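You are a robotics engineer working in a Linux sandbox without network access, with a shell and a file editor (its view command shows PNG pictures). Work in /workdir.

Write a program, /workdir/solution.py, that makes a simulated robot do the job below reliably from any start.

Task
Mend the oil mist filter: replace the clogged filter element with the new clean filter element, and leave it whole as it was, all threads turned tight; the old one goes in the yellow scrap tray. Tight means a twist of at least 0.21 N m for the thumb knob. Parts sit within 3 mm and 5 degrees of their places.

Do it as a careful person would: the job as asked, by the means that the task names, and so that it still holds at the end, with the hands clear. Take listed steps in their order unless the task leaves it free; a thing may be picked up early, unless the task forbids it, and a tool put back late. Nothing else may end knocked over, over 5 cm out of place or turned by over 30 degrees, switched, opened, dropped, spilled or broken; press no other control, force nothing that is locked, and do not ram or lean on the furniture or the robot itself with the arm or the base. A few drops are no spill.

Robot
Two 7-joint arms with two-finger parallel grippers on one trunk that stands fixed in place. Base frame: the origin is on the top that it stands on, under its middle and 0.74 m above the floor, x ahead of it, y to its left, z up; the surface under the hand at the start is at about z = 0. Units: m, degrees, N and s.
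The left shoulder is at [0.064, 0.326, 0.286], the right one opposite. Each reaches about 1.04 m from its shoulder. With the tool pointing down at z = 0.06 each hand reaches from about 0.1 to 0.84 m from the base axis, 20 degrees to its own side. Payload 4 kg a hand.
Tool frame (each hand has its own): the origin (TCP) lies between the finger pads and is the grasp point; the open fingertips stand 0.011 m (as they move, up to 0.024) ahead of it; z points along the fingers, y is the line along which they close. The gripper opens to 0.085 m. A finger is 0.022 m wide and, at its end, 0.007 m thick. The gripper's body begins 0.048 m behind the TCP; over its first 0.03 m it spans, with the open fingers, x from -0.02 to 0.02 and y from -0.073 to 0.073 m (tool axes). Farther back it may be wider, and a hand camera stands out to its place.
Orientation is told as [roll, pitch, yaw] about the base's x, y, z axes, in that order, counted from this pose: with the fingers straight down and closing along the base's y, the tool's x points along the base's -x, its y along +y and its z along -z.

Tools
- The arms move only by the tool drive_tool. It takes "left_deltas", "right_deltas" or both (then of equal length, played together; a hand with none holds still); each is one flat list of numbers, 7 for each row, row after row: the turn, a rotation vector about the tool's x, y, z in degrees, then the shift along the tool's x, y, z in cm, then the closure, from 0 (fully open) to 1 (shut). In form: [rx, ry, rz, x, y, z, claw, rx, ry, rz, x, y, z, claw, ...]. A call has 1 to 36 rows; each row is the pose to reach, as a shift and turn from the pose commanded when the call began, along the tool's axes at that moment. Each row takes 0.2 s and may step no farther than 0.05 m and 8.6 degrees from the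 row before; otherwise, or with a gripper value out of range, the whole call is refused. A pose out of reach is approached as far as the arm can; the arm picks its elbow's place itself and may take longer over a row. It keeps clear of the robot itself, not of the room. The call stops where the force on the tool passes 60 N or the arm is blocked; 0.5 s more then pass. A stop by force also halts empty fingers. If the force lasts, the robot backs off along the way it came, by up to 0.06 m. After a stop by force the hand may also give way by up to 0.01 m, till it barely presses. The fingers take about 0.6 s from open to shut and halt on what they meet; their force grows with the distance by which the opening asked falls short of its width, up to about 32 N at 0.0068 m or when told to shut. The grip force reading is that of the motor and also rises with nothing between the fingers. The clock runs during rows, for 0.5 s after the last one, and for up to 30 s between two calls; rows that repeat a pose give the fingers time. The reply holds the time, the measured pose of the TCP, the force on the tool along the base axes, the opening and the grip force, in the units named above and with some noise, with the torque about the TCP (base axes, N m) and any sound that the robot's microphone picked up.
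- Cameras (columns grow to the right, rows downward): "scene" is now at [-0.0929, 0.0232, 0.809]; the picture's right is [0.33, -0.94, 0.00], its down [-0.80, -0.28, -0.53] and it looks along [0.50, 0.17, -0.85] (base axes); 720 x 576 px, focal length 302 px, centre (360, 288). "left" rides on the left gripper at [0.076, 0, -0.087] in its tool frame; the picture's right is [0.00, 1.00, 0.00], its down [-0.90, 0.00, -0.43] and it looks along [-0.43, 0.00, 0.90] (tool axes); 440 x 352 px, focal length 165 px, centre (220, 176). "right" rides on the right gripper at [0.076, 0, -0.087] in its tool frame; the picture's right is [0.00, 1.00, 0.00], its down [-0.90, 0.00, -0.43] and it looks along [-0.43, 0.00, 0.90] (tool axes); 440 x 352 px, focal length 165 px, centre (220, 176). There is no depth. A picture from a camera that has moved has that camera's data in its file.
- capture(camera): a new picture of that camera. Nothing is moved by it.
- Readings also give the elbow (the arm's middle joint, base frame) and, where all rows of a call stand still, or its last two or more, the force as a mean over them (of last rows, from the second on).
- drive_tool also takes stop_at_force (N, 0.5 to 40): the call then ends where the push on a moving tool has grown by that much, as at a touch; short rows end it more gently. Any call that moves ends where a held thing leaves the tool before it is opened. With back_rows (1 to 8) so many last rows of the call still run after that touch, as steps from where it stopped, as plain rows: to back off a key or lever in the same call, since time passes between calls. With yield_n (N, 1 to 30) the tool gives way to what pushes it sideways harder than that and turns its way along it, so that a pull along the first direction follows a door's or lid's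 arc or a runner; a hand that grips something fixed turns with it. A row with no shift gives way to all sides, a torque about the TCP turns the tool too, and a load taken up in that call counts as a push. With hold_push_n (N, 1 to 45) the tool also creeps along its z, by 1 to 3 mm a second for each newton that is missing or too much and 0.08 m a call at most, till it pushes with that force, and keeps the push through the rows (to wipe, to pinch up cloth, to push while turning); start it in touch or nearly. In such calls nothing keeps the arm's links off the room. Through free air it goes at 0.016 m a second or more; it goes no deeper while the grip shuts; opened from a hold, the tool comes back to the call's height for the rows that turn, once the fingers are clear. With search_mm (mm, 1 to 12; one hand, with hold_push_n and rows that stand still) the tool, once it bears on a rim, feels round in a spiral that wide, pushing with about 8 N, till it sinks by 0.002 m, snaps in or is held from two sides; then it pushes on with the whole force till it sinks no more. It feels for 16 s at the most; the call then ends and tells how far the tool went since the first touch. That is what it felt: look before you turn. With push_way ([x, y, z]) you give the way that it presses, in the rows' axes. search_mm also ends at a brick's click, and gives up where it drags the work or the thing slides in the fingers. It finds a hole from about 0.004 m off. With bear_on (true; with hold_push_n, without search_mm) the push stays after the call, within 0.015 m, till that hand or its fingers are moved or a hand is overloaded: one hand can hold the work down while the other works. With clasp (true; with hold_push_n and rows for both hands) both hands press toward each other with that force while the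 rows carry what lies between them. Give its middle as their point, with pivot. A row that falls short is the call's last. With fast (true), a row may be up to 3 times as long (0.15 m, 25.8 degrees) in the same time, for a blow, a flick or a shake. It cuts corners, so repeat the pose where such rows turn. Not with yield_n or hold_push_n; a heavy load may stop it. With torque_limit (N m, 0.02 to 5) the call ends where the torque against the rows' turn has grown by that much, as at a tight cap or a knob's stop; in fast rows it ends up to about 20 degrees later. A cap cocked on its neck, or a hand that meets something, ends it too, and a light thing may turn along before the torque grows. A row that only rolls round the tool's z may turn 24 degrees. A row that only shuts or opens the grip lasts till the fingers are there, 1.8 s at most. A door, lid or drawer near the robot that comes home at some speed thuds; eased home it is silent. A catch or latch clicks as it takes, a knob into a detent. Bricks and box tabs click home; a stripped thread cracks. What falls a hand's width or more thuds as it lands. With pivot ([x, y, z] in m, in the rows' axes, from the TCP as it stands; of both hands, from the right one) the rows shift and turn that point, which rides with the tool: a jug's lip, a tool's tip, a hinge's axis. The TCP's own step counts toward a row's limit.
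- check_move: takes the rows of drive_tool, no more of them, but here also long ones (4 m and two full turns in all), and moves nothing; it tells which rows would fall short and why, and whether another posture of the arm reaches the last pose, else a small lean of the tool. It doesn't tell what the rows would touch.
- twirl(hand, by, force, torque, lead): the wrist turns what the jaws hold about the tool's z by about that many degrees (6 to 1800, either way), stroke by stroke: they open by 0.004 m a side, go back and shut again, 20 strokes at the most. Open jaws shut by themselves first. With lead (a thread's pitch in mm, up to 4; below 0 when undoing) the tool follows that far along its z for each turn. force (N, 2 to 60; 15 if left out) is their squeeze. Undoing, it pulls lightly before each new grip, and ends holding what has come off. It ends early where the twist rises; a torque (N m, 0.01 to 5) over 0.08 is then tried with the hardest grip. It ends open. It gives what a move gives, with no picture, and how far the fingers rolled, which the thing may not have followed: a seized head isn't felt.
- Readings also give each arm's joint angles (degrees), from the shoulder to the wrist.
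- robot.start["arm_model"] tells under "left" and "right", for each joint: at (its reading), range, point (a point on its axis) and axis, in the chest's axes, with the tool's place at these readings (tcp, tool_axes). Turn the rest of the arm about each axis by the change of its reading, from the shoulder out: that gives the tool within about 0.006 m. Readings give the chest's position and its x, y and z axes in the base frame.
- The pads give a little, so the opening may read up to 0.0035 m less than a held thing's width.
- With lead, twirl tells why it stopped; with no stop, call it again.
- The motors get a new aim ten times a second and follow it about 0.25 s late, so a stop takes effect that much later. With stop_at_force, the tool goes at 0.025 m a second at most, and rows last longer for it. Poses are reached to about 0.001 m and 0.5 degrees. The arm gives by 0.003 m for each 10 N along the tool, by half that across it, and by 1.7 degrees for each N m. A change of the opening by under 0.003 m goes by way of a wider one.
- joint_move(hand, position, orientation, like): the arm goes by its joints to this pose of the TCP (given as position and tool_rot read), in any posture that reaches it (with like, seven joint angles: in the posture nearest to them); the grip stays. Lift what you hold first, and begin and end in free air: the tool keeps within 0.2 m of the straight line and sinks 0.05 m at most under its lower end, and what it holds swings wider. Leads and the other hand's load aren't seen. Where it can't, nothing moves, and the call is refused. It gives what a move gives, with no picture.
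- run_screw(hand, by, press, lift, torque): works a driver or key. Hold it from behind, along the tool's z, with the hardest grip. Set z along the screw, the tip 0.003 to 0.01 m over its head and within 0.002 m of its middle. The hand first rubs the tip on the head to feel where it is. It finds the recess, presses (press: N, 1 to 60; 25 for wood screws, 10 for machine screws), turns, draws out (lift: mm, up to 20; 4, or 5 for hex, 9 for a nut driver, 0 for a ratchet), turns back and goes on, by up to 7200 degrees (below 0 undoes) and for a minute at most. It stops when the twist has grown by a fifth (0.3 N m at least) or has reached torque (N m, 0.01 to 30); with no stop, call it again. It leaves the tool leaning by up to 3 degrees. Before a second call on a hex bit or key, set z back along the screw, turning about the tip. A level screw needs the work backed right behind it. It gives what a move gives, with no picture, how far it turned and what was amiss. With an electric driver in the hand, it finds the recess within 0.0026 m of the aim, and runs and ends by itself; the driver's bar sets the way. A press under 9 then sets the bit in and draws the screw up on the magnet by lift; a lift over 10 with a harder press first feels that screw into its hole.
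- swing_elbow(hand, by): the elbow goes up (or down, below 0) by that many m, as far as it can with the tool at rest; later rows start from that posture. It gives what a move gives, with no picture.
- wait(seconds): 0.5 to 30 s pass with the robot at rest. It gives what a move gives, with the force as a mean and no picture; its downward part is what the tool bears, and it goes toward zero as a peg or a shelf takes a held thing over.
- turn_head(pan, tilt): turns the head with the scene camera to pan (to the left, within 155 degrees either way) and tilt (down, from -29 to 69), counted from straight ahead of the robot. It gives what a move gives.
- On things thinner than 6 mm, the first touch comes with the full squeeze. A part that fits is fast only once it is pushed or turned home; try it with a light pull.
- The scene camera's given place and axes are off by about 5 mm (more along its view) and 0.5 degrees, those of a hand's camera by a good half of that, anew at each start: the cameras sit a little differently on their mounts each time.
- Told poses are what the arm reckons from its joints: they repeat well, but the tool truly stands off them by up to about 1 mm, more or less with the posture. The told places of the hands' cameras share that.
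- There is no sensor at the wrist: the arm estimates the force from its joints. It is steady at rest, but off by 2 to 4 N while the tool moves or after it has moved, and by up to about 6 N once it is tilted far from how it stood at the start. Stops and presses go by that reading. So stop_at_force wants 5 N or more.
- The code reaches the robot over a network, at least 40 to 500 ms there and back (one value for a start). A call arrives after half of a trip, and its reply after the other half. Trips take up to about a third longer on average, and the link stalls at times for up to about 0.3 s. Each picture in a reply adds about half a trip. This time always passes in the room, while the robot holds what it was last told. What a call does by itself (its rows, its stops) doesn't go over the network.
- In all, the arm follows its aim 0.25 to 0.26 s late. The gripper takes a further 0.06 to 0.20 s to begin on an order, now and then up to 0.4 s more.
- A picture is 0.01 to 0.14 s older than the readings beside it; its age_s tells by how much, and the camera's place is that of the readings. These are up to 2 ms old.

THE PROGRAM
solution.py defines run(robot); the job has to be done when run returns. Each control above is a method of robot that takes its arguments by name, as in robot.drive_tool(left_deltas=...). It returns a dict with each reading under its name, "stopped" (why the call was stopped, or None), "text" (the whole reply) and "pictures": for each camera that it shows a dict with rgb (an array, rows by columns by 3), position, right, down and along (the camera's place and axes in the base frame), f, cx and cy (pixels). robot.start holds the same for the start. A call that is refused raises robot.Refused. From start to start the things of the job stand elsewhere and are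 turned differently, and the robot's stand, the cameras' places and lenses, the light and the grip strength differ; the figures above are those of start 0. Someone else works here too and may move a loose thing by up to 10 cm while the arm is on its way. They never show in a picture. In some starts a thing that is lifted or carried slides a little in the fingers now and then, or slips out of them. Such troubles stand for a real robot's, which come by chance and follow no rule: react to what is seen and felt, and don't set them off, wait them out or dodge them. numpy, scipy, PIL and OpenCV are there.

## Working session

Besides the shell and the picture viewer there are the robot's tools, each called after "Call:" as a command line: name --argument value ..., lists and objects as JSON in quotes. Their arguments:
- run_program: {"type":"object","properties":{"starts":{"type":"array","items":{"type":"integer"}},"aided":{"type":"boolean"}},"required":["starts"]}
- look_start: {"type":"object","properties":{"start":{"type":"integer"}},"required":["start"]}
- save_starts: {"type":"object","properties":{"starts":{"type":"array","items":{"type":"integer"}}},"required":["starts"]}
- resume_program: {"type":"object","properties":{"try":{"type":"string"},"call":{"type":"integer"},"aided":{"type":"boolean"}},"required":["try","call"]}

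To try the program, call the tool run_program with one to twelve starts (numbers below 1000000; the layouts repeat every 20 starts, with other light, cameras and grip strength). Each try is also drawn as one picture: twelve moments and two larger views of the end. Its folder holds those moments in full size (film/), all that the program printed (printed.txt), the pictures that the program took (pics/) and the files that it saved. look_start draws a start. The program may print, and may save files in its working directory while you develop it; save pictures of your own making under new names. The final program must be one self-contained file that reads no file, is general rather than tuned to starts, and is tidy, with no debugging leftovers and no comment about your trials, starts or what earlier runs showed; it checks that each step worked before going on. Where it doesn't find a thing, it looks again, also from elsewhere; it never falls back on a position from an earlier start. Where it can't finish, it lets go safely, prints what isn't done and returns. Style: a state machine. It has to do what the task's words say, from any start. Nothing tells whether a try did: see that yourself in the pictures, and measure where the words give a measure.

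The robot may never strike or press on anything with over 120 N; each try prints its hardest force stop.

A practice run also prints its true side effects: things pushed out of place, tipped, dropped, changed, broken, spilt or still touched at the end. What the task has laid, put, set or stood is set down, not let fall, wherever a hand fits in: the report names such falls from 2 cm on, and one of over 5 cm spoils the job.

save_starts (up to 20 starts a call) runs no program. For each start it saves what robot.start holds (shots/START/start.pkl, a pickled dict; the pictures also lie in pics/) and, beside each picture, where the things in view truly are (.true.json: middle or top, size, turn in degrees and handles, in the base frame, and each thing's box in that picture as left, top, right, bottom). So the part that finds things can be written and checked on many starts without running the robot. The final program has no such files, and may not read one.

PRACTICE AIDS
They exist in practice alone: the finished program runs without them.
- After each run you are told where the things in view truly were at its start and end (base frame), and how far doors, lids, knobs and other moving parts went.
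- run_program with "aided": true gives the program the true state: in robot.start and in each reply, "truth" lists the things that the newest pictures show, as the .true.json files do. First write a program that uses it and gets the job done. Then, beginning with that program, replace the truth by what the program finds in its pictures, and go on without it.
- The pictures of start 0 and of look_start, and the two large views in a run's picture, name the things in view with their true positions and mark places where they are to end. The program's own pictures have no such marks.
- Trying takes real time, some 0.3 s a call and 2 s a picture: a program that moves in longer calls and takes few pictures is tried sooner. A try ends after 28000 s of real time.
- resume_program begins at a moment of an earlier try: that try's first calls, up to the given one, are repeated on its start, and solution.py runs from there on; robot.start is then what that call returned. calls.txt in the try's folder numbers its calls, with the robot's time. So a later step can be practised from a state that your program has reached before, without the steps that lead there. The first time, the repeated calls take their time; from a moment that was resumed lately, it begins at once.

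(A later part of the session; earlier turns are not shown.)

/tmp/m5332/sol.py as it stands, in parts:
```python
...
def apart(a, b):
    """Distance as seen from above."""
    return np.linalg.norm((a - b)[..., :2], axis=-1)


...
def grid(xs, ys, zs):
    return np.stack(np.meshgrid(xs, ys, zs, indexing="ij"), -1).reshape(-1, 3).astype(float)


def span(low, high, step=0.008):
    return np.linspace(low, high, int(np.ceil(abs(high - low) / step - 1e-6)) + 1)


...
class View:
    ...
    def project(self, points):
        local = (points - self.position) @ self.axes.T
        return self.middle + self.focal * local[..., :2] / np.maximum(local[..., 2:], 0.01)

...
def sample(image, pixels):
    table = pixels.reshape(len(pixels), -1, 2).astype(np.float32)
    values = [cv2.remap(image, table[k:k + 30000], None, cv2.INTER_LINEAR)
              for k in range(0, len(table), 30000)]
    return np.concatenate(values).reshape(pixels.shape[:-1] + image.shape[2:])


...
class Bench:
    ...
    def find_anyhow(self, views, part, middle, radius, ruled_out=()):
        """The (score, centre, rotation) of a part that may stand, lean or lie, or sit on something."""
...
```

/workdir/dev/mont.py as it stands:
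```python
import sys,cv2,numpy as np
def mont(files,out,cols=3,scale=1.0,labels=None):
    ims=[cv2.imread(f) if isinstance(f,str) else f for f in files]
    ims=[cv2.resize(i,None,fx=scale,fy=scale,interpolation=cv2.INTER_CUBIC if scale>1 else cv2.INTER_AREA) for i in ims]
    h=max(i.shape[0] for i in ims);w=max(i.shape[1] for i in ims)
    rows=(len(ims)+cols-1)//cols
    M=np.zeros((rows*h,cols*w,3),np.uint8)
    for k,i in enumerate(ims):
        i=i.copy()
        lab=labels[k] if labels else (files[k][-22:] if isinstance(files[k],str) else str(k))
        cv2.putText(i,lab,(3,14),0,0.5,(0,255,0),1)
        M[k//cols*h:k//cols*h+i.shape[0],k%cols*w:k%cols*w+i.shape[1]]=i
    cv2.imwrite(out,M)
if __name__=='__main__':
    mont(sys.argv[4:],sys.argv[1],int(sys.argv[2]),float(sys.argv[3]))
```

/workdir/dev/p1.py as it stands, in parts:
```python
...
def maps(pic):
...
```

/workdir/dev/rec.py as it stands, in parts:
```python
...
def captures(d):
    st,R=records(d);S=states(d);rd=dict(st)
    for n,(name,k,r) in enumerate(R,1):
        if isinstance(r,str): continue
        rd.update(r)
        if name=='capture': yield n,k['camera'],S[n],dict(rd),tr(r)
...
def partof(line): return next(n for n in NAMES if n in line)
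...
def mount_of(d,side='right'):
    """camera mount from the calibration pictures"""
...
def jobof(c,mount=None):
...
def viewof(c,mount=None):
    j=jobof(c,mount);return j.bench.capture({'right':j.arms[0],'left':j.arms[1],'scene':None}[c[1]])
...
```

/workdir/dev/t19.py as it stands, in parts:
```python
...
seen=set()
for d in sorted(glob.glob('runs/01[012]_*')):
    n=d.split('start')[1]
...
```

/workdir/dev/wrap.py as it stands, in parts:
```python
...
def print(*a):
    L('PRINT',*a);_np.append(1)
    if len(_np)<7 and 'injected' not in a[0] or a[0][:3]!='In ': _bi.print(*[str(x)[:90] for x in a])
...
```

```bash
cd /workdir; sed -n "345,357p;478,503p" runs/012_start9/log.txt | sed -E 's/\["(right|left) joints allow[^"]*"\]?//' | cut -c1-300
```

```text
279    R drive ([0.21, 0.2, -0.32, 0.22, 2.92, -0.05, 0.0], 1) -> t 533 [-0.0373, 0.3358, 0.1898] [-0.1, -29.7, 7.2] F [-0.9, -0.5, -0.3] Tz 0.0 w 0.0852 j3 -45  
280    R swing by=0.3 -> t 534 [-0.0371, 0.336, 0.1902] [0.0, -29.7, 7.1] F [0.3, -0.4, -0.4] Tz 0.03 w 0.0852 j3 -45  ['right hand out of reach, approached as far as the arm can: row 1']
281   capture right true [-0.026, 0.338, 0.005] [0.0, 0.009] tilt 180 yaw -179.0 stand [0.208, 0.033] -70.0
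282    R drive ([-0.14, -0.3, -0.24, 5.96, 0.06, 10.29, 0.0], 8) -> t 537 [-0.038, 0.3374, 0.0711] [-0.2, -30.3, 7.7] F [-1.9, 0.2, 0.5] Tz 0.03 w 0.0852 j3 -45  
283   capture right true [-0.026, 0.338, 0.005] [0.0, 0.009] tilt 180 yaw -179.0 stand [0.208, 0.033] -70.0
== GRASP seal disc ROD [-0.0262  0.3377  0.0045] [0. 0. 1.] stand [0.2073 0.0335 0.    ] hold None rt 493
284    R drive ([-0.04, 0.3, 0.28, 1.43, -0.11, 2.62, 0.27], 3) -> t 538 [-0.0369, 0.3355, 0.0414] [0.3, -29.9, 7.4] F [-2.1, -0.6, 0.8] Tz 0.16 w 0.062 j3 -44  
285    R drive ([0.31, -0.1, 0.02, 0.75, 0.08, 1.31, 0.27], 4) stop_at_force=8 -> t 540 [-0.0363, 0.3364, 0.0265] [-0.3, -29.8, 7.2] F [-1.2, -0.4, 1.1] Tz 0.1 w 0.062 j3 -44  
286    R drive ([0.0, 0.0, 0.0, 0.0, 0.0, 0.0, 1.0], 1) -> t 541 [-0.0373, 0.3372, 0.0302] [0.0, -30.0, 7.1] F [-2.0, -1.1, 3.7] Tz -0.11 w 0.0404 j3 -43  
== LIFT seal disc ROD [-0.0262  0.3377  0.0045] [0. 0. 1.] stand [0.2073 0.0335 0.    ] hold [ 0.0033 -0.      0.0278] rt 495
287    R drive ([0.0, 0.0, 0.0, -9.12, 0.0, -15.8, 1.0], 10) -> t 543 [-0.0368, 0.3377, 0.0509] [0.3, -30.0, 7.0] F [-1.8, -0.3, 1.3] Tz -0.02 w 0.0 j3 -49 stopped in row 3 (right hand): the held thing left the tool; the commanded pose is now the measured one 
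PRINT In lift: a part left the fingers
== RECOVER seal disc ROD [-0.0262  0.3377  0.0045] [0. 0. 1.] stand [0.2073 0.0335 0.    ] hold [ 0.0033 -0.      0.0278] rt 496
390    R drive ([-3.86, -12.64, -39.37, 6.99, 11.69, 0.72, 0.0], 12) -> t 758 [-0.0287, 0.2966, 0.1902] [-0.1, -29.9, 7.3] F [-1.9, 0.0, -1.0] Tz -0.01 w 0.0852 j3 -34  
391    R drive ([-0.03, -0.1, 0.12, 0.07, 5.26, -0.03, 0.0], 2) -> t 761 [-0.0359, 0.3483, 0.1903] [0.2, -29.9, 7.1] F [-1.7, 1.1, -0.4] Tz -0.15 w 0.0852 j3 -61  
392    R swing by=0.3 -> t 762 [-0.0362, 0.3484, 0.1907] [0.3, -29.9, 7.2] F [-0.7, 0.7, 0.1] Tz -0.11 w 0.0852 j3 -61  ['right hand out of reach, approached as far as the arm can: row 1']
393   capture right true [-0.025, 0.35, 0.005] [0.0, 0.009] tilt 180 yaw 179.0 stand [0.208, 0.033] -70.0
394    R drive ([0.32, -0.1, 0.03, 6.02, 0.02, 10.31, 0.0], 8) -> t 765 [-0.0371, 0.3488, 0.0711] [0.1, -30.0, 7.2] F [-1.6, 1.1, 1.1] Tz -0.04 w 0.0852 j3 -61  
395   capture right true [-0.025, 0.35, 0.005] [0.0, 0.009] tilt 180 yaw 179.0 stand [0.208, 0.033] -70.0
== GRASP seal disc ROD [-0.0253  0.3501  0.0045] [0. 0. 1.] stand [0.2073 0.0335 0.    ] hold None rt 644
396    R drive ([0.12, -0.0, 0.03, 1.41, -0.02, 2.63, 0.27], 3) -> t 766 [-0.0365, 0.3486, 0.041] [0.1, -30.0, 7.3] F [-1.6, 0.3, 0.9] Tz 0.04 w 0.0624 j3 -60  
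397    R drive ([0.17, -0.0, 0.12, 0.7, 0.01, 1.29, 0.27], 4) stop_at_force=8 -> t 768 [-0.0356, 0.3493, 0.0271] [0.0, -30.0, 6.7] F [-0.6, 0.8, 1.3] Tz 0.1 w 0.0624 j3 -60  
398    R drive ([0.0, 0.0, 0.0, 0.0, 0.0, 0.0, 1.0], 1) -> t 769 [-0.0365, 0.3499, 0.0305] [0.4, -30.0, 6.6] F [-2.4, -0.2, 4.5] Tz -0.01 w 0.0404 j3 -60  
== LIFT seal disc ROD [-0.0253  0.3501  0.0045] [0. 0. 1.] stand [0.2073 0.0335 0.    ] hold [ 0.0034 -0.      0.0281] rt 648
399    R drive ([0.0, 0.0, 0.0, -9.12, 0.11, -15.8, 1.0], 10) -> t 771 [-0.0346, 0.3474, 0.0443] [-0.7, -30.2, 7.3] F [-0.9, -0.4, -4.4] Tz -0.01 w 0.0 j3 -58 stopped in row 3 (right hand): the held thing left the tool; the commanded pose is now the measured one 
PRINT In lift: a part left the fingers
== RECOVER seal disc ROD [-0.0253  0.3501  0.0045] [0. 0. 1.] stand [0.2073 0.0335 0.    ] hold [ 0.0034 -0.      0.0281] rt 650
400    R wait seconds=1.5 -> t 773 [-0.0348, 0.3495, 0.0487] [-0.1, -30.2, 6.9] F [-2.0, 1.6, -0.3] Tz -0.07 w 0.0 j3 -58  
401    R drive ([0.0, 0.0, 0.0, 0.0, 0.0, 0.0, 0.27], 1) -> t 774 [-0.0348, 0.3495, 0.0487] [-0.1, -30.2, 6.9] F [-1.2, 1.6, 0.2] Tz -0.1 w 0.0624 j3 -58  
402    R drive ([0.0, 0.0, 0.0, -7.11, -0.02, -12.21, 0.27], 5) stop_at_force=15 -> t 780 [-0.0348, 0.3498, 0.1757] [-0.1, -30.2, 6.9] F [-1.4, 0.3, -1.1] Tz 0.01 w 0.0624 j3 -56  ["right hand out of reach, approached as far as the arm can: row 5 (row 5: the arm would meet the robot's body; short by
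403    R drive ([0.0, 0.0, 0.0, -0.72, -0.03, -1.24, 0.27], 1) stop_at_force=15 -> t 781 [-0.0348, 0.3498, 0.1763] [-0.1, -30.2, 6.9] F [-1.2, -0.1, -1.0] Tz 0.02 w 0.0624 j3 -56  ["right hand out of reach, approached as far as the arm can: row 1 (row 1: the arm would meet the robot's body; short by
PRINT In recover: the right arm fell short of its aim
== RECOVER seal disc ROD [-0.0348  0.3495  0.0045] [0. 0. 1.] stand [0.2073 0.0335 0.    ] hold None rt 658
404    R wait seconds=1.5 -> t 783 [-0.0347, 0.3498, 0.1763] [-0.1, -30.2, 6.9] F [-1.8, 0.8, -0.7] Tz 0.01 w 0.0624 j3 -56  
405    R drive ([0.0, 0.0, 0.0, 0.0, 0.0, 0.0, 0.27], 1) -> t 784 [-0.0347, 0.3498, 0.1764] [-0.1, -30.2, 6.9] F [-1.9, 1.0, -0.7] Tz 0.02 w 0.0624 j3 -56  
406    R drive ([0.0, 0.0, 0.0, -0.68, -0.0, -1.18, 0.27], 1) stop_at_force=15 -> t 785 [-0.0347, 0.3498, 0.1763] [-0.1, -30.2, 6.9] F [-2.3, 1.0, -0.1] Tz 0.0 w 0.0624 j3 -56  ["right hand out of reach, approached as far as the arm can: row 1 (row 1: the arm would meet the robot's body; short by 0.
407    R drive ([0.0, 0.0, 0.0, -0.69, -0.0, -1.18, 0.27], 1) stop_at_force=15 -> t 786 [-0.0347, 0.3498, 0.1763] [-0.1, -30.2, 6.9] F [-2.5, 1.0, -0.4] Tz 0.02 w 0.0624 j3 -56  ["right hand out of reach, approached as far as the arm can: row 1 (row 1: the arm would meet the robot's body; short by 0
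PRINT In recover: the right arm fell short of its aim
== RECOVER seal disc ROD [-0.0348  0.3495  0.0045] [0. 0. 1.] stand [0.2073 0.0335 0.    ] hold None rt 661
```

```bash
cd /workdir; cat > dev/t20.py <<'E'
from rec import *
seen=set();ims=[];labs=[]
for d in sorted(glob.glob('runs/01[012]_*')):
    n=d.split('start')[1]
    if n in seen: continue
    seen.add(n)
    c=next(c for c in captures(d) if c[1]=='scene');v=viewof(c)
    xs,ys=span(-.4,1.0,.005),span(-.8,1.3,.005);P=grid(xs,ys,[0]);g=sample(v.maps['grey'],v.project(P)).reshape(len(xs),len(ys))
    im=sample(v.rgb,v.project(P)).reshape(len(xs),len(ys),3)[::-1,::-1,::-1].astype(np.uint8)
    wood=g<.5
    fx=wood[:,(ys>-.35)&(ys<.8)].mean(1);fy=wood[(xs>0)&(xs<.65)].mean(0)
    print(n,'x',np.round(xs[fx>.12][[0,-1]],3).tolist(),'y',np.round(ys[fy>.3][[0,-1]],3).tolist())
    ims.append(np.ascontiguousarray(im));labs.append(n)
mont(ims[:12],'v/a.png',3,labels=labs)
E
export OMP_NUM_THREADS=1; time python -W ignore dev/t20.py
```

```text
0 x [-0.4, 0.76] y [-0.505, 1.3]
1 x [-0.4, 0.695] y [-0.485, 1.3]
14 x [-0.4, 0.645] y [-0.8, 1.3]
15 x [-0.4, 0.74] y [-0.8, 1.3]
17 x [-0.4, 0.7] y [-0.8, 1.3]
19 x [-0.4, 0.695] y [-0.8, 1.3]
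2 x [-0.4, 0.75] y [-0.8, 1.3]
3 x [-0.4, 0.64] y [-0.49, 1.3]
4 x [-0.4, 0.75] y [-0.46, 1.3]
5 x [-0.4, 0.7] y [-0.8, 1.3]
6 x [-0.4, 0.725] y [-0.8, 1.3]
9 x [-0.4, 0.635] y [-0.55, 1.3]
10 x [-0.4, 0.735] y [-0.505, 1.28]
11 x [-0.4, 0.72] y [-0.8, 1.3]
12 x [-0.4, 0.705] y [-0.545, 1.3]
13 x [-0.4, 0.735] y [-0.555, 1.3]
16 x [-0.4, 0.755] y [-0.455, 1.3]
7 x [-0.4, 0.71] y [-0.8, 1.3]
8 x [-0.4, 0.745] y [-0.8, 1.3]
18 x [-0.4, 0.74] y [-0.485, 1.3]
real	0m1.581s
user	0m1.333s
sys	0m0.223s
```

View /workdir/v/a.png

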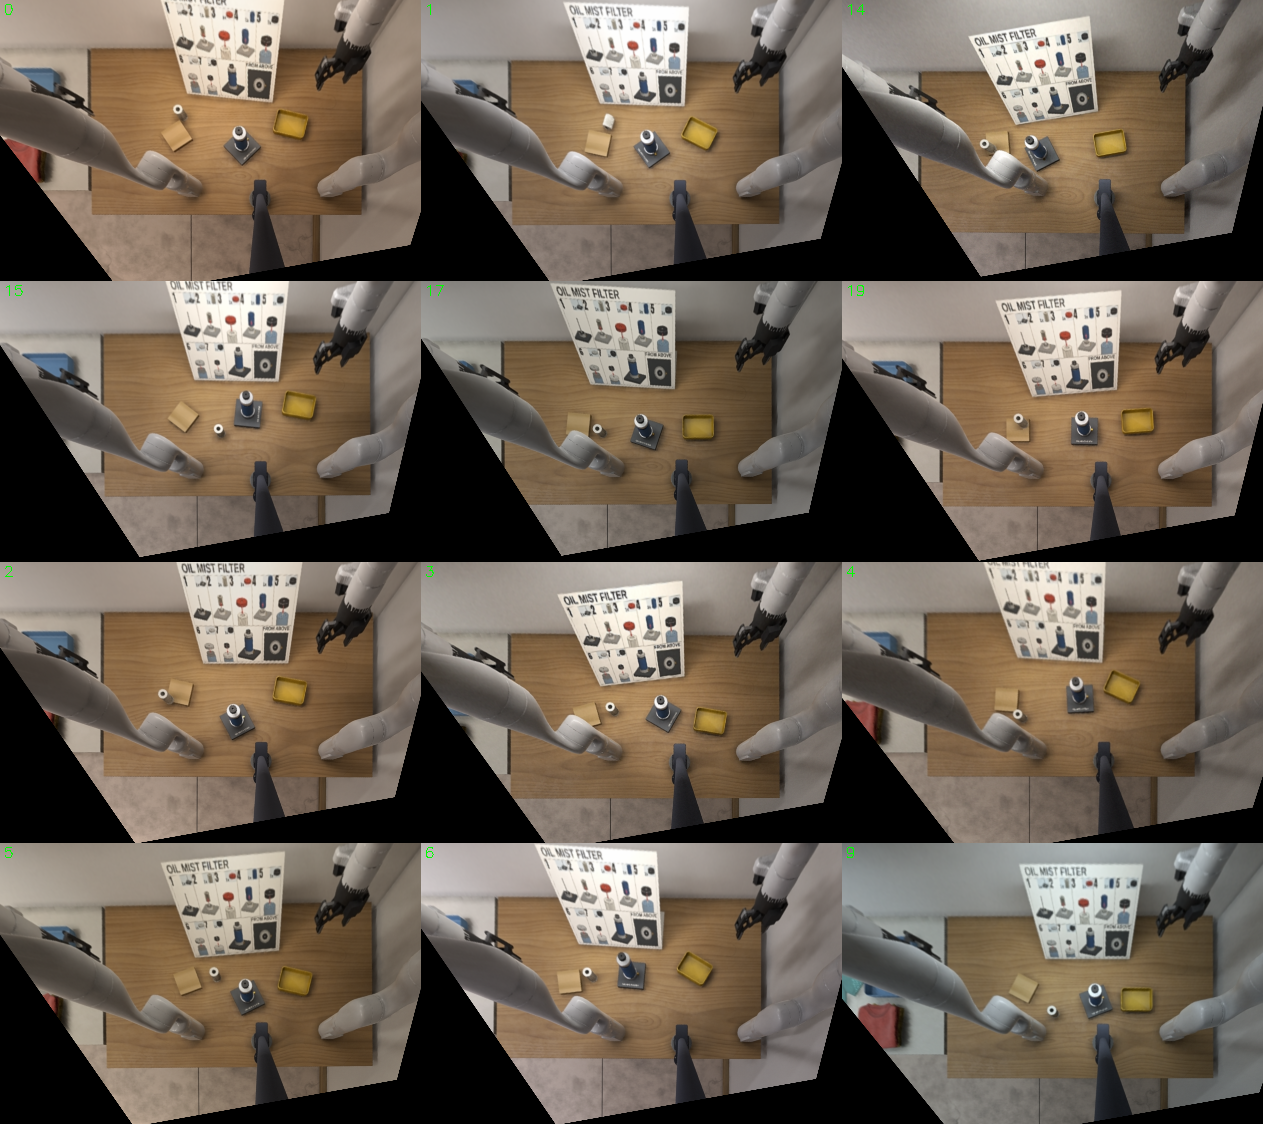

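```bash
cd /workdir; for s in 3 18 5; do echo "--- $s"; grep -E "^(==|PRINT|FAULT)|capture" runs/012_start$s/log.txt | sed -E 's/ stand \[.*//; s/  +/ /g' | awk '/FAULT/{f=1} f' | awk '{k=$0; sub(/^[0-9]+ /,"",k)} k!=p{print} {p=k}' | cut -c1-130 | head -$([ $s = 3 ] && echo 75 || echo 22); done
```

```text
--- 3
FAULT ('drop', 'knob', 'TABLE', 'stand', (0, -0.08), 0.19, 40)
PRINT In lift: injected drop
== RECOVER thumb knob TABLE [0.2398 0.0789 0.1527] [0. 0. 1.]
== STUDY thumb knob TABLE [0.3077 0.0393 0.0095] [0. 0. 1.]
90 capture right true [0.388, -0.015, 0.015] [-0.006, 0.036] tilt 90 yaw 78.0
== APPROACH thumb knob TABLE [ 0.3883 -0.0149 0.0155] [ 0.9851 -0.1719 0. ]
97 capture right true [0.388, -0.015, 0.015] [-0.006, 0.036] tilt 90 yaw 78.0
== GRASP thumb knob TABLE [ 0.3878 -0.0138 0.0155] [ 0.9851 -0.1719 0. ]
== LIFT thumb knob TABLE [ 0.3878 -0.0138 0.0155] [ 0.9851 -0.1719 0. ]
== TURN_UP thumb knob TABLE [ 0.3878 -0.0138 0.0155] [ 0.9851 -0.1719 0. ]
== SET_DOWN thumb knob TABLE [ 0.3878 -0.0138 0.0155] [ 0.9851 -0.1719 0. ]
123 capture left true [0.316, 0.22, 0.179] [0.169, 0.188] tilt 0 yaw 88.0
129 capture left true [0.316, 0.22, 0.01] [0.0, 0.019] tilt 0 yaw 88.0
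== NEXT_STEP thumb knob TABLE [0.3174 0.2156 0.0095] [ 0.0028 -0.0069 1. ]
== APPROACH vent hood TABLE [0.2398 0.0789 0.1315] [0. 0. 1.]
135 capture right true [0.239, 0.078, 0.131] [0.126, 0.137] tilt 0 yaw -30.0
== GRASP vent hood TABLE [0.2398 0.0789 0.1315] [0. 0. 1.]
== LIFT vent hood TABLE [0.2398 0.0789 0.1315] [0. 0. 1.]
FAULT ('drop', 'hood', 'TABLE', 'stand', (0, 0.07), 0.19, 40)
PRINT In lift: injected drop
== RECOVER vent hood TABLE [0.2398 0.0789 0.1315] [0. 0. 1.]
== STUDY vent hood TABLE [0.1729 0.0967 0.0055] [0. 0. 1.]
150 capture right true [0.138, 0.245, 0.006] [0.0, 0.011] tilt 180 yaw 83.0
== APPROACH vent hood TABLE [0.2368 0.0813 0.1297] [-0.2085 -0.2687 0.9404]
156 capture right true [0.138, 0.245, 0.006] [0.0, 0.011] tilt 180 yaw 83.0
== GRASP vent hood TABLE [0.2343 0.0795 0.1297] [-0.2085 -0.2687 0.9404]
PRINT In grasp: the vent hood is not in the fingers
== RECOVER vent hood TABLE [0.2343 0.0795 0.1297] [-0.2085 -0.2687 0.9404]
169 capture scene true [0.138, 0.245, 0.006] [0.0, 0.011] tilt 180 yaw 83.0
== STUDY vent hood TABLE [0.2343 0.0795 0.1297] [-0.2085 -0.2687 0.9404]
171 capture right true [0.138, 0.245, 0.006] [0.0, 0.011] tilt 180 yaw 83.0
== APPROACH vent hood TABLE [0.2395 0.0762 0.1211] [-0.0923 -0.2329 0.9681]
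177 capture right true [0.138, 0.245, 0.006] [0.0, 0.011] tilt 180 yaw 83.0
== GRASP vent hood TABLE [0.241 0.0761 0.1211] [-0.0923 -0.2329 0.9681]
PRINT In grasp: the vent hood is not in the fingers
== RECOVER vent hood TABLE [0.241 0.0761 0.1211] [-0.0923 -0.2329 0.9681]
190 capture scene true [0.138, 0.245, 0.006] [0.0, 0.011] tilt 180 yaw 83.0
== STUDY vent hood TABLE [0.241 0.0761 0.1211] [-0.0923 -0.2329 0.9681]
192 capture right true [0.138, 0.245, 0.006] [0.0, 0.011] tilt 180 yaw 83.0
== APPROACH vent hood TABLE [0.2399 0.0758 0.121 ] [-0.0581 -0.2395 0.9691]
198 capture right true [0.138, 0.245, 0.006] [0.0, 0.011] tilt 180 yaw 83.0
== GRASP vent hood TABLE [0.2413 0.076 0.121 ] [-0.0581 -0.2395 0.9691]
PRINT In grasp: the vent hood is not in the fingers
== RECOVER vent hood TABLE [0.2413 0.076 0.121 ] [-0.0581 -0.2395 0.9691]
211 capture scene true [0.138, 0.245, 0.006] [0.0, 0.011] tilt 180 yaw 83.0
== STUDY vent hood TABLE [0.2413 0.076 0.121 ] [-0.0581 -0.2395 0.9691]
213 capture right true [0.138, 0.245, 0.006] [0.0, 0.011] tilt 180 yaw 83.0
== APPROACH vent hood TABLE [0.2393 0.0755 0.1213] [-0.0643 -0.238 0.9691]
219 capture right true [0.138, 0.245, 0.006] [0.0, 0.011] tilt 180 yaw 83.0
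== GRASP vent hood TABLE [0.2392 0.0767 0.1213] [-0.0643 -0.238 0.9691]
PRINT In grasp: the vent hood is not in the fingers
== RECOVER vent hood TABLE [0.2392 0.0767 0.1213] [-0.0643 -0.238 0.9691]
232 capture scene true [0.138, 0.245, 0.006] [0.0, 0.011] tilt 180 yaw 83.0
== STUDY vent hood TABLE [0.2392 0.0767 0.1213] [-0.0643 -0.238 0.9691]
234 capture right true [0.138, 0.245, 0.006] [0.0, 0.011] tilt 180 yaw 83.0
== APPROACH vent hood TABLE [0.2381 0.0752 0.1214] [-0.0595 -0.243 0.9682]
240 capture right true [0.138, 0.245, 0.006] [0.0, 0.011] tilt 180 yaw 83.0
== GRASP vent hood TABLE [0.2392 0.0757 0.1214] [-0.0595 -0.243 0.9682]
== LIFT vent hood TABLE [0.2392 0.0757 0.1214] [-0.0595 -0.243 0.9682]
PRINT In lift: the vent hood is not in the fingers
== RECOVER vent hood TABLE [0.2392 0.0757 0.1214] [-0.0595 -0.243 0.9682]
252 capture scene true [0.138, 0.245, 0.006] [0.0, 0.011] tilt 180 yaw 83.0
== STUDY vent hood TABLE [0.2384 0.072 0.0055] [-0.0595 -0.243 0.9682]
254 capture right true [0.138, 0.245, 0.006] [0.0, 0.011] tilt 180 yaw 83.0
== APPROACH vent hood TABLE [0.2388 0.0757 0.1211] [-0.0598 -0.2392 0.9691]
260 capture right true [0.138, 0.245, 0.006] [0.0, 0.011] tilt 180 yaw 83.0
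== GRASP vent hood TABLE [0.2401 0.0758 0.1211] [-0.0598 -0.2392 0.9691]
== LIFT vent hood TABLE [0.2401 0.0758 0.1211] [-0.0598 -0.2392 0.9691]
PRINT In lift: the vent hood is not in the fingers
== RECOVER vent hood TABLE [0.2401 0.0758 0.1211] [-0.0598 -0.2392 0.9691]
273 capture scene true [0.138, 0.245, 0.006] [0.0, 0.011] tilt 180 yaw 83.0
== STUDY vent hood TABLE [0.2378 0.0733 0.0055] [-0.0598 -0.2392 0.9691]
275 capture right true [0.138, 0.245, 0.006] [0.0, 0.011] tilt 180 yaw 83.0
== APPROACH vent hood TABLE [0.2247 0.0637 0.1319] [-0.5876 0.0958 0.8035]
281 capture right true [0.138, 0.245, 0.006] [0.0, 0.011] tilt 180 yaw 83.0
--- 18
FAULT ('drop', 'clean', 'ROD', 'stand', (0, 0.012), 0.2, 0)
PRINT In lift: injected drop
== RECOVER clean filter element ROD [0.2512 0.108 0.028 ] [0.0013 0.0011 1. ]
== STUDY clean filter element ROD [0.3499 0.2297 0.028 ] [0.0013 0.0011 1. ]
205 capture right true [0.313, 0.253, 0.051] [0.012, 0.09] tilt 123 yaw -76.0
== APPROACH clean filter element ROD [0.3124 0.2517 0.0495] [ 0.7394 -0.4391 0.5103]
212 capture right true [0.313, 0.253, 0.051] [0.012, 0.09] tilt 123 yaw -76.0
== SEARCH clean filter element ROD [0.3131 0.2518 0.0495] [ 0.7394 -0.4391 0.5103]
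219 capture scene true [0.313, 0.253, 0.051] [0.012, 0.09] tilt 123 yaw -76.0
== STUDY clean filter element ROD [0.3514 0.2138 0.0995] [-0.1382 -0.6617 0.7369]
222 capture right true [0.313, 0.253, 0.051] [0.012, 0.09] tilt 123 yaw -76.0
== APPROACH clean filter element ROD [0.3125 0.2516 0.051 ] [ 0.7279 -0.4272 0.5363]
229 capture right true [0.313, 0.253, 0.051] [0.012, 0.09] tilt 123 yaw -76.0
== SEARCH clean filter element ROD [0.313 0.2514 0.051 ] [ 0.7279 -0.4272 0.5363]
236 capture scene true [0.313, 0.253, 0.051] [0.012, 0.09] tilt 123 yaw -76.0
== STUDY clean filter element ROD [0.3514 0.2136 0.0995] [-0.1444 -0.6597 0.7375]
239 capture right true [0.313, 0.253, 0.051] [0.012, 0.09] tilt 123 yaw -76.0
== APPROACH clean filter element ROD [0.3124 0.2519 0.05 ] [ 0.7463 -0.43 0.508 ]
246 capture right true [0.313, 0.253, 0.051] [0.012, 0.09] tilt 123 yaw -76.0
== SEARCH clean filter element ROD [0.3131 0.2519 0.05 ] [ 0.7463 -0.43 0.508 ]
253 capture scene true [0.313, 0.253, 0.051] [0.012, 0.09] tilt 123 yaw -76.0
== STUDY clean filter element ROD [0.3415 0.2096 0.1144] [-0.1517 -0.6403 0.753 ]
--- 5
FAULT ('drop', 'knob', 'TABLE', 'stand', (0, -0.02), 0.19, 0)
PRINT In lift: injected drop
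== RECOVER thumb knob TABLE [0.2188 0.0676 0.1527] [0. 0. 1.]
== STUDY thumb knob TABLE [0.2372 0.0599 0.0095] [0. 0. 1.]
90 capture right true [0.238, 0.062, 0.146] [0.137, 0.156] tilt 0 yaw -111.0
== APPROACH thumb knob TABLE [0.237 0.0614 0.1459] [0. 0. 1.]
96 capture right true [0.238, 0.062, 0.146] [0.137, 0.156] tilt 0 yaw -111.0
== STUDY thumb knob TABLE [0.2874 0.0515 0.1459] [0. 0. 1.]
99 capture right true [0.238, 0.062, 0.146] [0.137, 0.156] tilt 0 yaw -111.0
== APPROACH thumb knob TABLE [0.2372 0.0615 0.1466] [0. 0. 1.]
105 capture right true [0.238, 0.062, 0.146] [0.137, 0.156] tilt 0 yaw -111.0
== APPROACH thumb knob TABLE [0.2372 0.0615 0.1466] [0. 0. 1.]
107 capture right true [0.238, 0.062, 0.146] [0.137, 0.156] tilt 0 yaw -111.0
== STUDY thumb knob TABLE [0.2872 0.0514 0.1466] [0. 0. 1.]
110 capture right true [0.238, 0.062, 0.146] [0.137, 0.156] tilt 0 yaw -111.0
== APPROACH thumb knob TABLE [0.237 0.0615 0.1462] [0. 0. 1.]
116 capture right true [0.238, 0.062, 0.146] [0.137, 0.156] tilt 0 yaw -111.0
== STUDY thumb knob TABLE [0.2873 0.0517 0.1462] [0. 0. 1.]
119 capture right true [0.238, 0.062, 0.146] [0.137, 0.156] tilt 0 yaw -111.0
== APPROACH thumb knob TABLE [0.237 0.0615 0.1464] [0. 0. 1.]
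125 capture right true [0.238, 0.062, 0.146] [0.137, 0.156] tilt 0 yaw -111.0
== STUDY thumb knob TABLE [0.2881 0.0517 0.1464] [0. 0. 1.]
```

```bash
cd /workdir; cat > dev/t21.py <<'E'
from rec import *
import itertools
def axis_of(t):
    return t
def groups(d):
    T={};out=[]
    for key,g in itertools.groupby(captures(d),key=lambda c:c[2]):
        g=list(g)
        for c in g: T.update(c[4])
        if 'STUDY' in key: yield key,g,dict(T)
def setup_job(c,T,mount,name):
    c=(*c[:4],T);j=jobof(c,mount);b=j.bench
    for p in b.parts:
        t=T.get(p.name)
        if t:
            ce=np.array(t['centre'])
            if p in b.stack and apart(ce,b.stand.centre)>.005: b.stack.remove(p)
            p.centre=ce;p.handled=p.name!='clean filter element' or c[0]>60
    return j,next(p for p in b.parts if p.name==name)
if __name__=='__main__':
  for d in sorted(glob.glob('runs/01[012]_*'))[int(sys.argv[1])::2]:
    m=None;last=None
    for key,g,T in groups(d):
        name=partof(key)
        if name not in T: continue
        tc=np.array(T[name]['centre']);at=np.array(key.split('[')[1].split(']')[0].split(),float)
        if last is not None and np.allclose(last,tc,atol=.002): continue
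        if name.startswith('clean') and g[0][0]<40 and not d.endswith(('t1','t14','t2')): continue
        last=tc
        if m is None: m=mount_of(d)
        j,p=setup_job(g[0],T,m,name);V=[viewof((*c[:4],T),m) for c in g]
        s,ce,ro=j.bench.find_anyhow(V,p,at,.13);err=np.linalg.norm(ce-tc)
        s2,c2,r2=j.bench.find_anyhow(V,p,at,.13,[tc+np.array([a,b,0]) for a in (-.03,0,.03) for b in (-.03,0,.03)]) if apart(tc,j.bench.stand.centre)>.05 else (0,tc*0,0)
        print(d[5:],g[0][0],g[0][1][0],len(g),name[:9],f"tilt {T[name]['tilt']} z {tc[2]:.3f} far {apart(at,tc):.2f} | {s:.2f} err {err*1000:.0f} | false {s2:.2f} z {c2[2]:.3f} dstand {apart(c2,j.bench.stand.centre):.2f}",flush=True)
E
export OMP_NUM_THREADS=1; (python -W ignore dev/t21.py 0 > /tmp/o0 2>&1 &  python -W ignore dev/t21.py 1 > /tmp/o1 2>&1; wait); cat /tmp/o0 /tmp/o1 | sort -k5,6 | cut -c1-150
```

```text
010_start19 283 r 3 charcoal  tilt 0 z 0.008 far 0.04 | 0.92 err 1 | false 0.04 z 0.106 dstand 0.01
010_start1 24 l 3 clean fil tilt 90 z 0.020 far 0.00 | 0.95 err 2 | false 0.04 z 0.029 dstand 0.08
010_start1 43 l 3 clean fil tilt 91 z 0.036 far 0.10 | 0.95 err 2 | false 0.11 z 0.034 dstand 0.30
010_start1 70 r 3 clean fil tilt 90 z 0.021 far 0.06 | 0.83 err 0 | false 0.31 z 0.144 dstand 0.01
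010_start19 47 l 3 clean fil tilt 0 z 0.028 far 0.03 | 0.76 err 5 | false 0.06 z 0.017 dstand 0.07
010_start2 23 l 3 clean fil tilt 0 z 0.043 far 0.01 | 0.89 err 4 | false 0.00 z 0.037 dstand 0.45
010_start2 42 l 3 clean fil tilt 0 z 0.043 far 0.12 | 0.89 err 4 | false 0.02 z 0.021 dstand 0.06
011_start14 28 l 3 clean fil tilt 0 z 0.043 far 0.00 | 0.92 err 1 | false 0.16 z 0.037 dstand 0.21
012_start1 26 l 3 clean fil tilt 90 z 0.020 far 0.01 | 0.95 err 2 | false 0.02 z 0.021 dstand 0.09
012_start14 27 l 3 clean fil tilt 0 z 0.043 far 0.22 | 0.12 err 31 | false 0.06 z 0.005 dstand 0.21
012_start18 205 r 3 clean fil tilt 123 z 0.051 far 0.04 | 0.64 err 2 | false 0.25 z 0.072 dstand 0.01
012_start9 187 r 3 clean fil tilt 180 z 0.028 far 0.07 | 0.86 err 1 | false 0.40 z 0.075 dstand 0.00
012_start9 217 r 3 clean fil tilt 180 z 0.028 far 0.00 | 0.84 err 1 | false 0.44 z 0.067 dstand 0.02
010_start0 404 r 3 clogged f tilt 0 z 0.032 far 0.01 | 0.95 err 2 | false 0.10 z 0.034 dstand 0.19
010_start5 348 r 3 clogged f tilt 0 z 0.032 far 0.00 | 0.97 err 1 | false 0.08 z 0.029 dstand 0.18
011_start15 296 r 3 clogged f tilt 0 z 0.074 far 0.31 | 0.87 err 329 | false 0.00 z 0.000 dstand 0.34
011_start17 339 r 3 clogged f tilt 0 z 0.032 far 0.04 | 1.00 err 1 | false 0.06 z 0.029 dstand 0.18
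012_start15 226 r 3 clogged f tilt 0 z 0.074 far 0.11 | 0.99 err 121 | false 0.00 z 0.000 dstand 0.34
010_start9 239 r 3 filter ho tilt 90 z 0.029 far 0.06 | 0.95 err 1 | false 0.07 z 0.028 dstand 0.19
010_start9 294 r 3 filter ho tilt 0 z 0.038 far 0.05 | 0.64 err 1 | false 0.11 z 0.028 dstand 0.15
011_start12 152 r 3 filter ho tilt 90 z 0.029 far 0.10 | 0.97 err 2 | false 0.04 z 0.039 dstand 0.37
011_start12 447 r 3 filter ho tilt 90 z 0.029 far 0.11 | 0.53 err 3 | false 0.02 z 0.037 dstand 0.11
012_start0 168 r 3 filter ho tilt 90 z 0.029 far 0.42 | 0.00 err 594 | false 0.00 z 0.078 dstand 0.01
012_start1 165 r 3 filter ho tilt 0 z 0.078 far 0.00 | 0.80 err 1 | false 0.00 z 0.000 dstand 0.28
012_start12 162 r 3 filter ho tilt 0 z 0.038 far 0.00 | 0.69 err 1 | false 0.03 z 0.037 dstand 0.31
012_start15 416 r 3 filter ho tilt 180 z 0.038 far 0.04 | 0.72 err 1 | false 0.16 z 0.027 dstand 0.28
010_start0 248 r 3 seal disc tilt 0 z 0.005 far 0.05 | 0.99 err 1 | false 0.00 z 0.030 dstand 0.32
010_start1 223 r 3 seal disc tilt 0 z 0.005 far 0.00 | 0.98 err 2 | false 0.00 z 0.106 dstand 0.01
012_start9 262 r 3 seal disc tilt 0 z 0.005 far 0.26 | 0.00 err 401 | false 0.00 z 0.065 dstand 0.17
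012_start9 274 r 2 seal disc tilt 180 z 0.005 far 0.00 | 0.98 err 1 | false 0.00 z 0.038 dstand 0.24
012_start9 301 r 2 seal disc tilt 180 z 0.005 far 0.02 | 0.98 err 0 | false 0.00 z 0.022 dstand 0.26
011_start14 331 r 3 thumb kno tilt 0 z 0.010 far 0.00 | 0.91 err 3 | false 0.01 z 0.031 dstand 0.08
011_start4 154 l 3 thumb kno tilt 180 z 0.010 far 0.03 | 0.86 err 5 | false 0.10 z 0.153 dstand 0.02
012_start3 90 r 3 thumb kno tilt 90 z 0.015 far 0.10 | 0.62 err 3 | false 0.19 z 0.018 dstand 0.04
012_start5 90 r 3 thumb kno tilt 0 z 0.146 far 0.00 | 0.84 err 1 | false 0.00 z 0.000 dstand 0.23
010_start0 115 r 3 vent hood tilt 0 z 0.131 far 0.02 | 0.69 err 2 | false 0.00 z 0.000 dstand 0.27
010_start0 138 r 3 vent hood tilt 0 z 0.006 far 0.00 | 0.75 err 2 | false 0.39 z 0.105 dstand 0.02
010_start17 280 r 3 vent hood tilt 0 z 0.006 far 0.07 | 0.90 err 2 | false 0.09 z 0.030 dstand 0.35
010_start2 135 r 3 vent hood tilt 0 z 0.131 far 0.00 | 0.79 err 1 | false 0.00 z 0.000 dstand 0.23
010_start3 284 r 3 vent hood tilt 0 z 0.006 far 0.01 | 0.82 err 1 | false 0.07 z 0.046 dstand 0.23
010_start9 356 r 3 vent hood tilt 0 z 0.006 far 0.00 | 0.91 err 1 | false 0.29 z 0.019 dstand 0.15
011_start8 287 r 3 vent hood tilt 0 z 0.006 far 0.09 | 0.93 err 3 | false 0.22 z 0.018 dstand 0.15
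012_start3 150 r 3 vent hood tilt 180 z 0.006 far 0.15 | 0.45 err 231 | false 0.45 z 0.133 dstand 0.00
```

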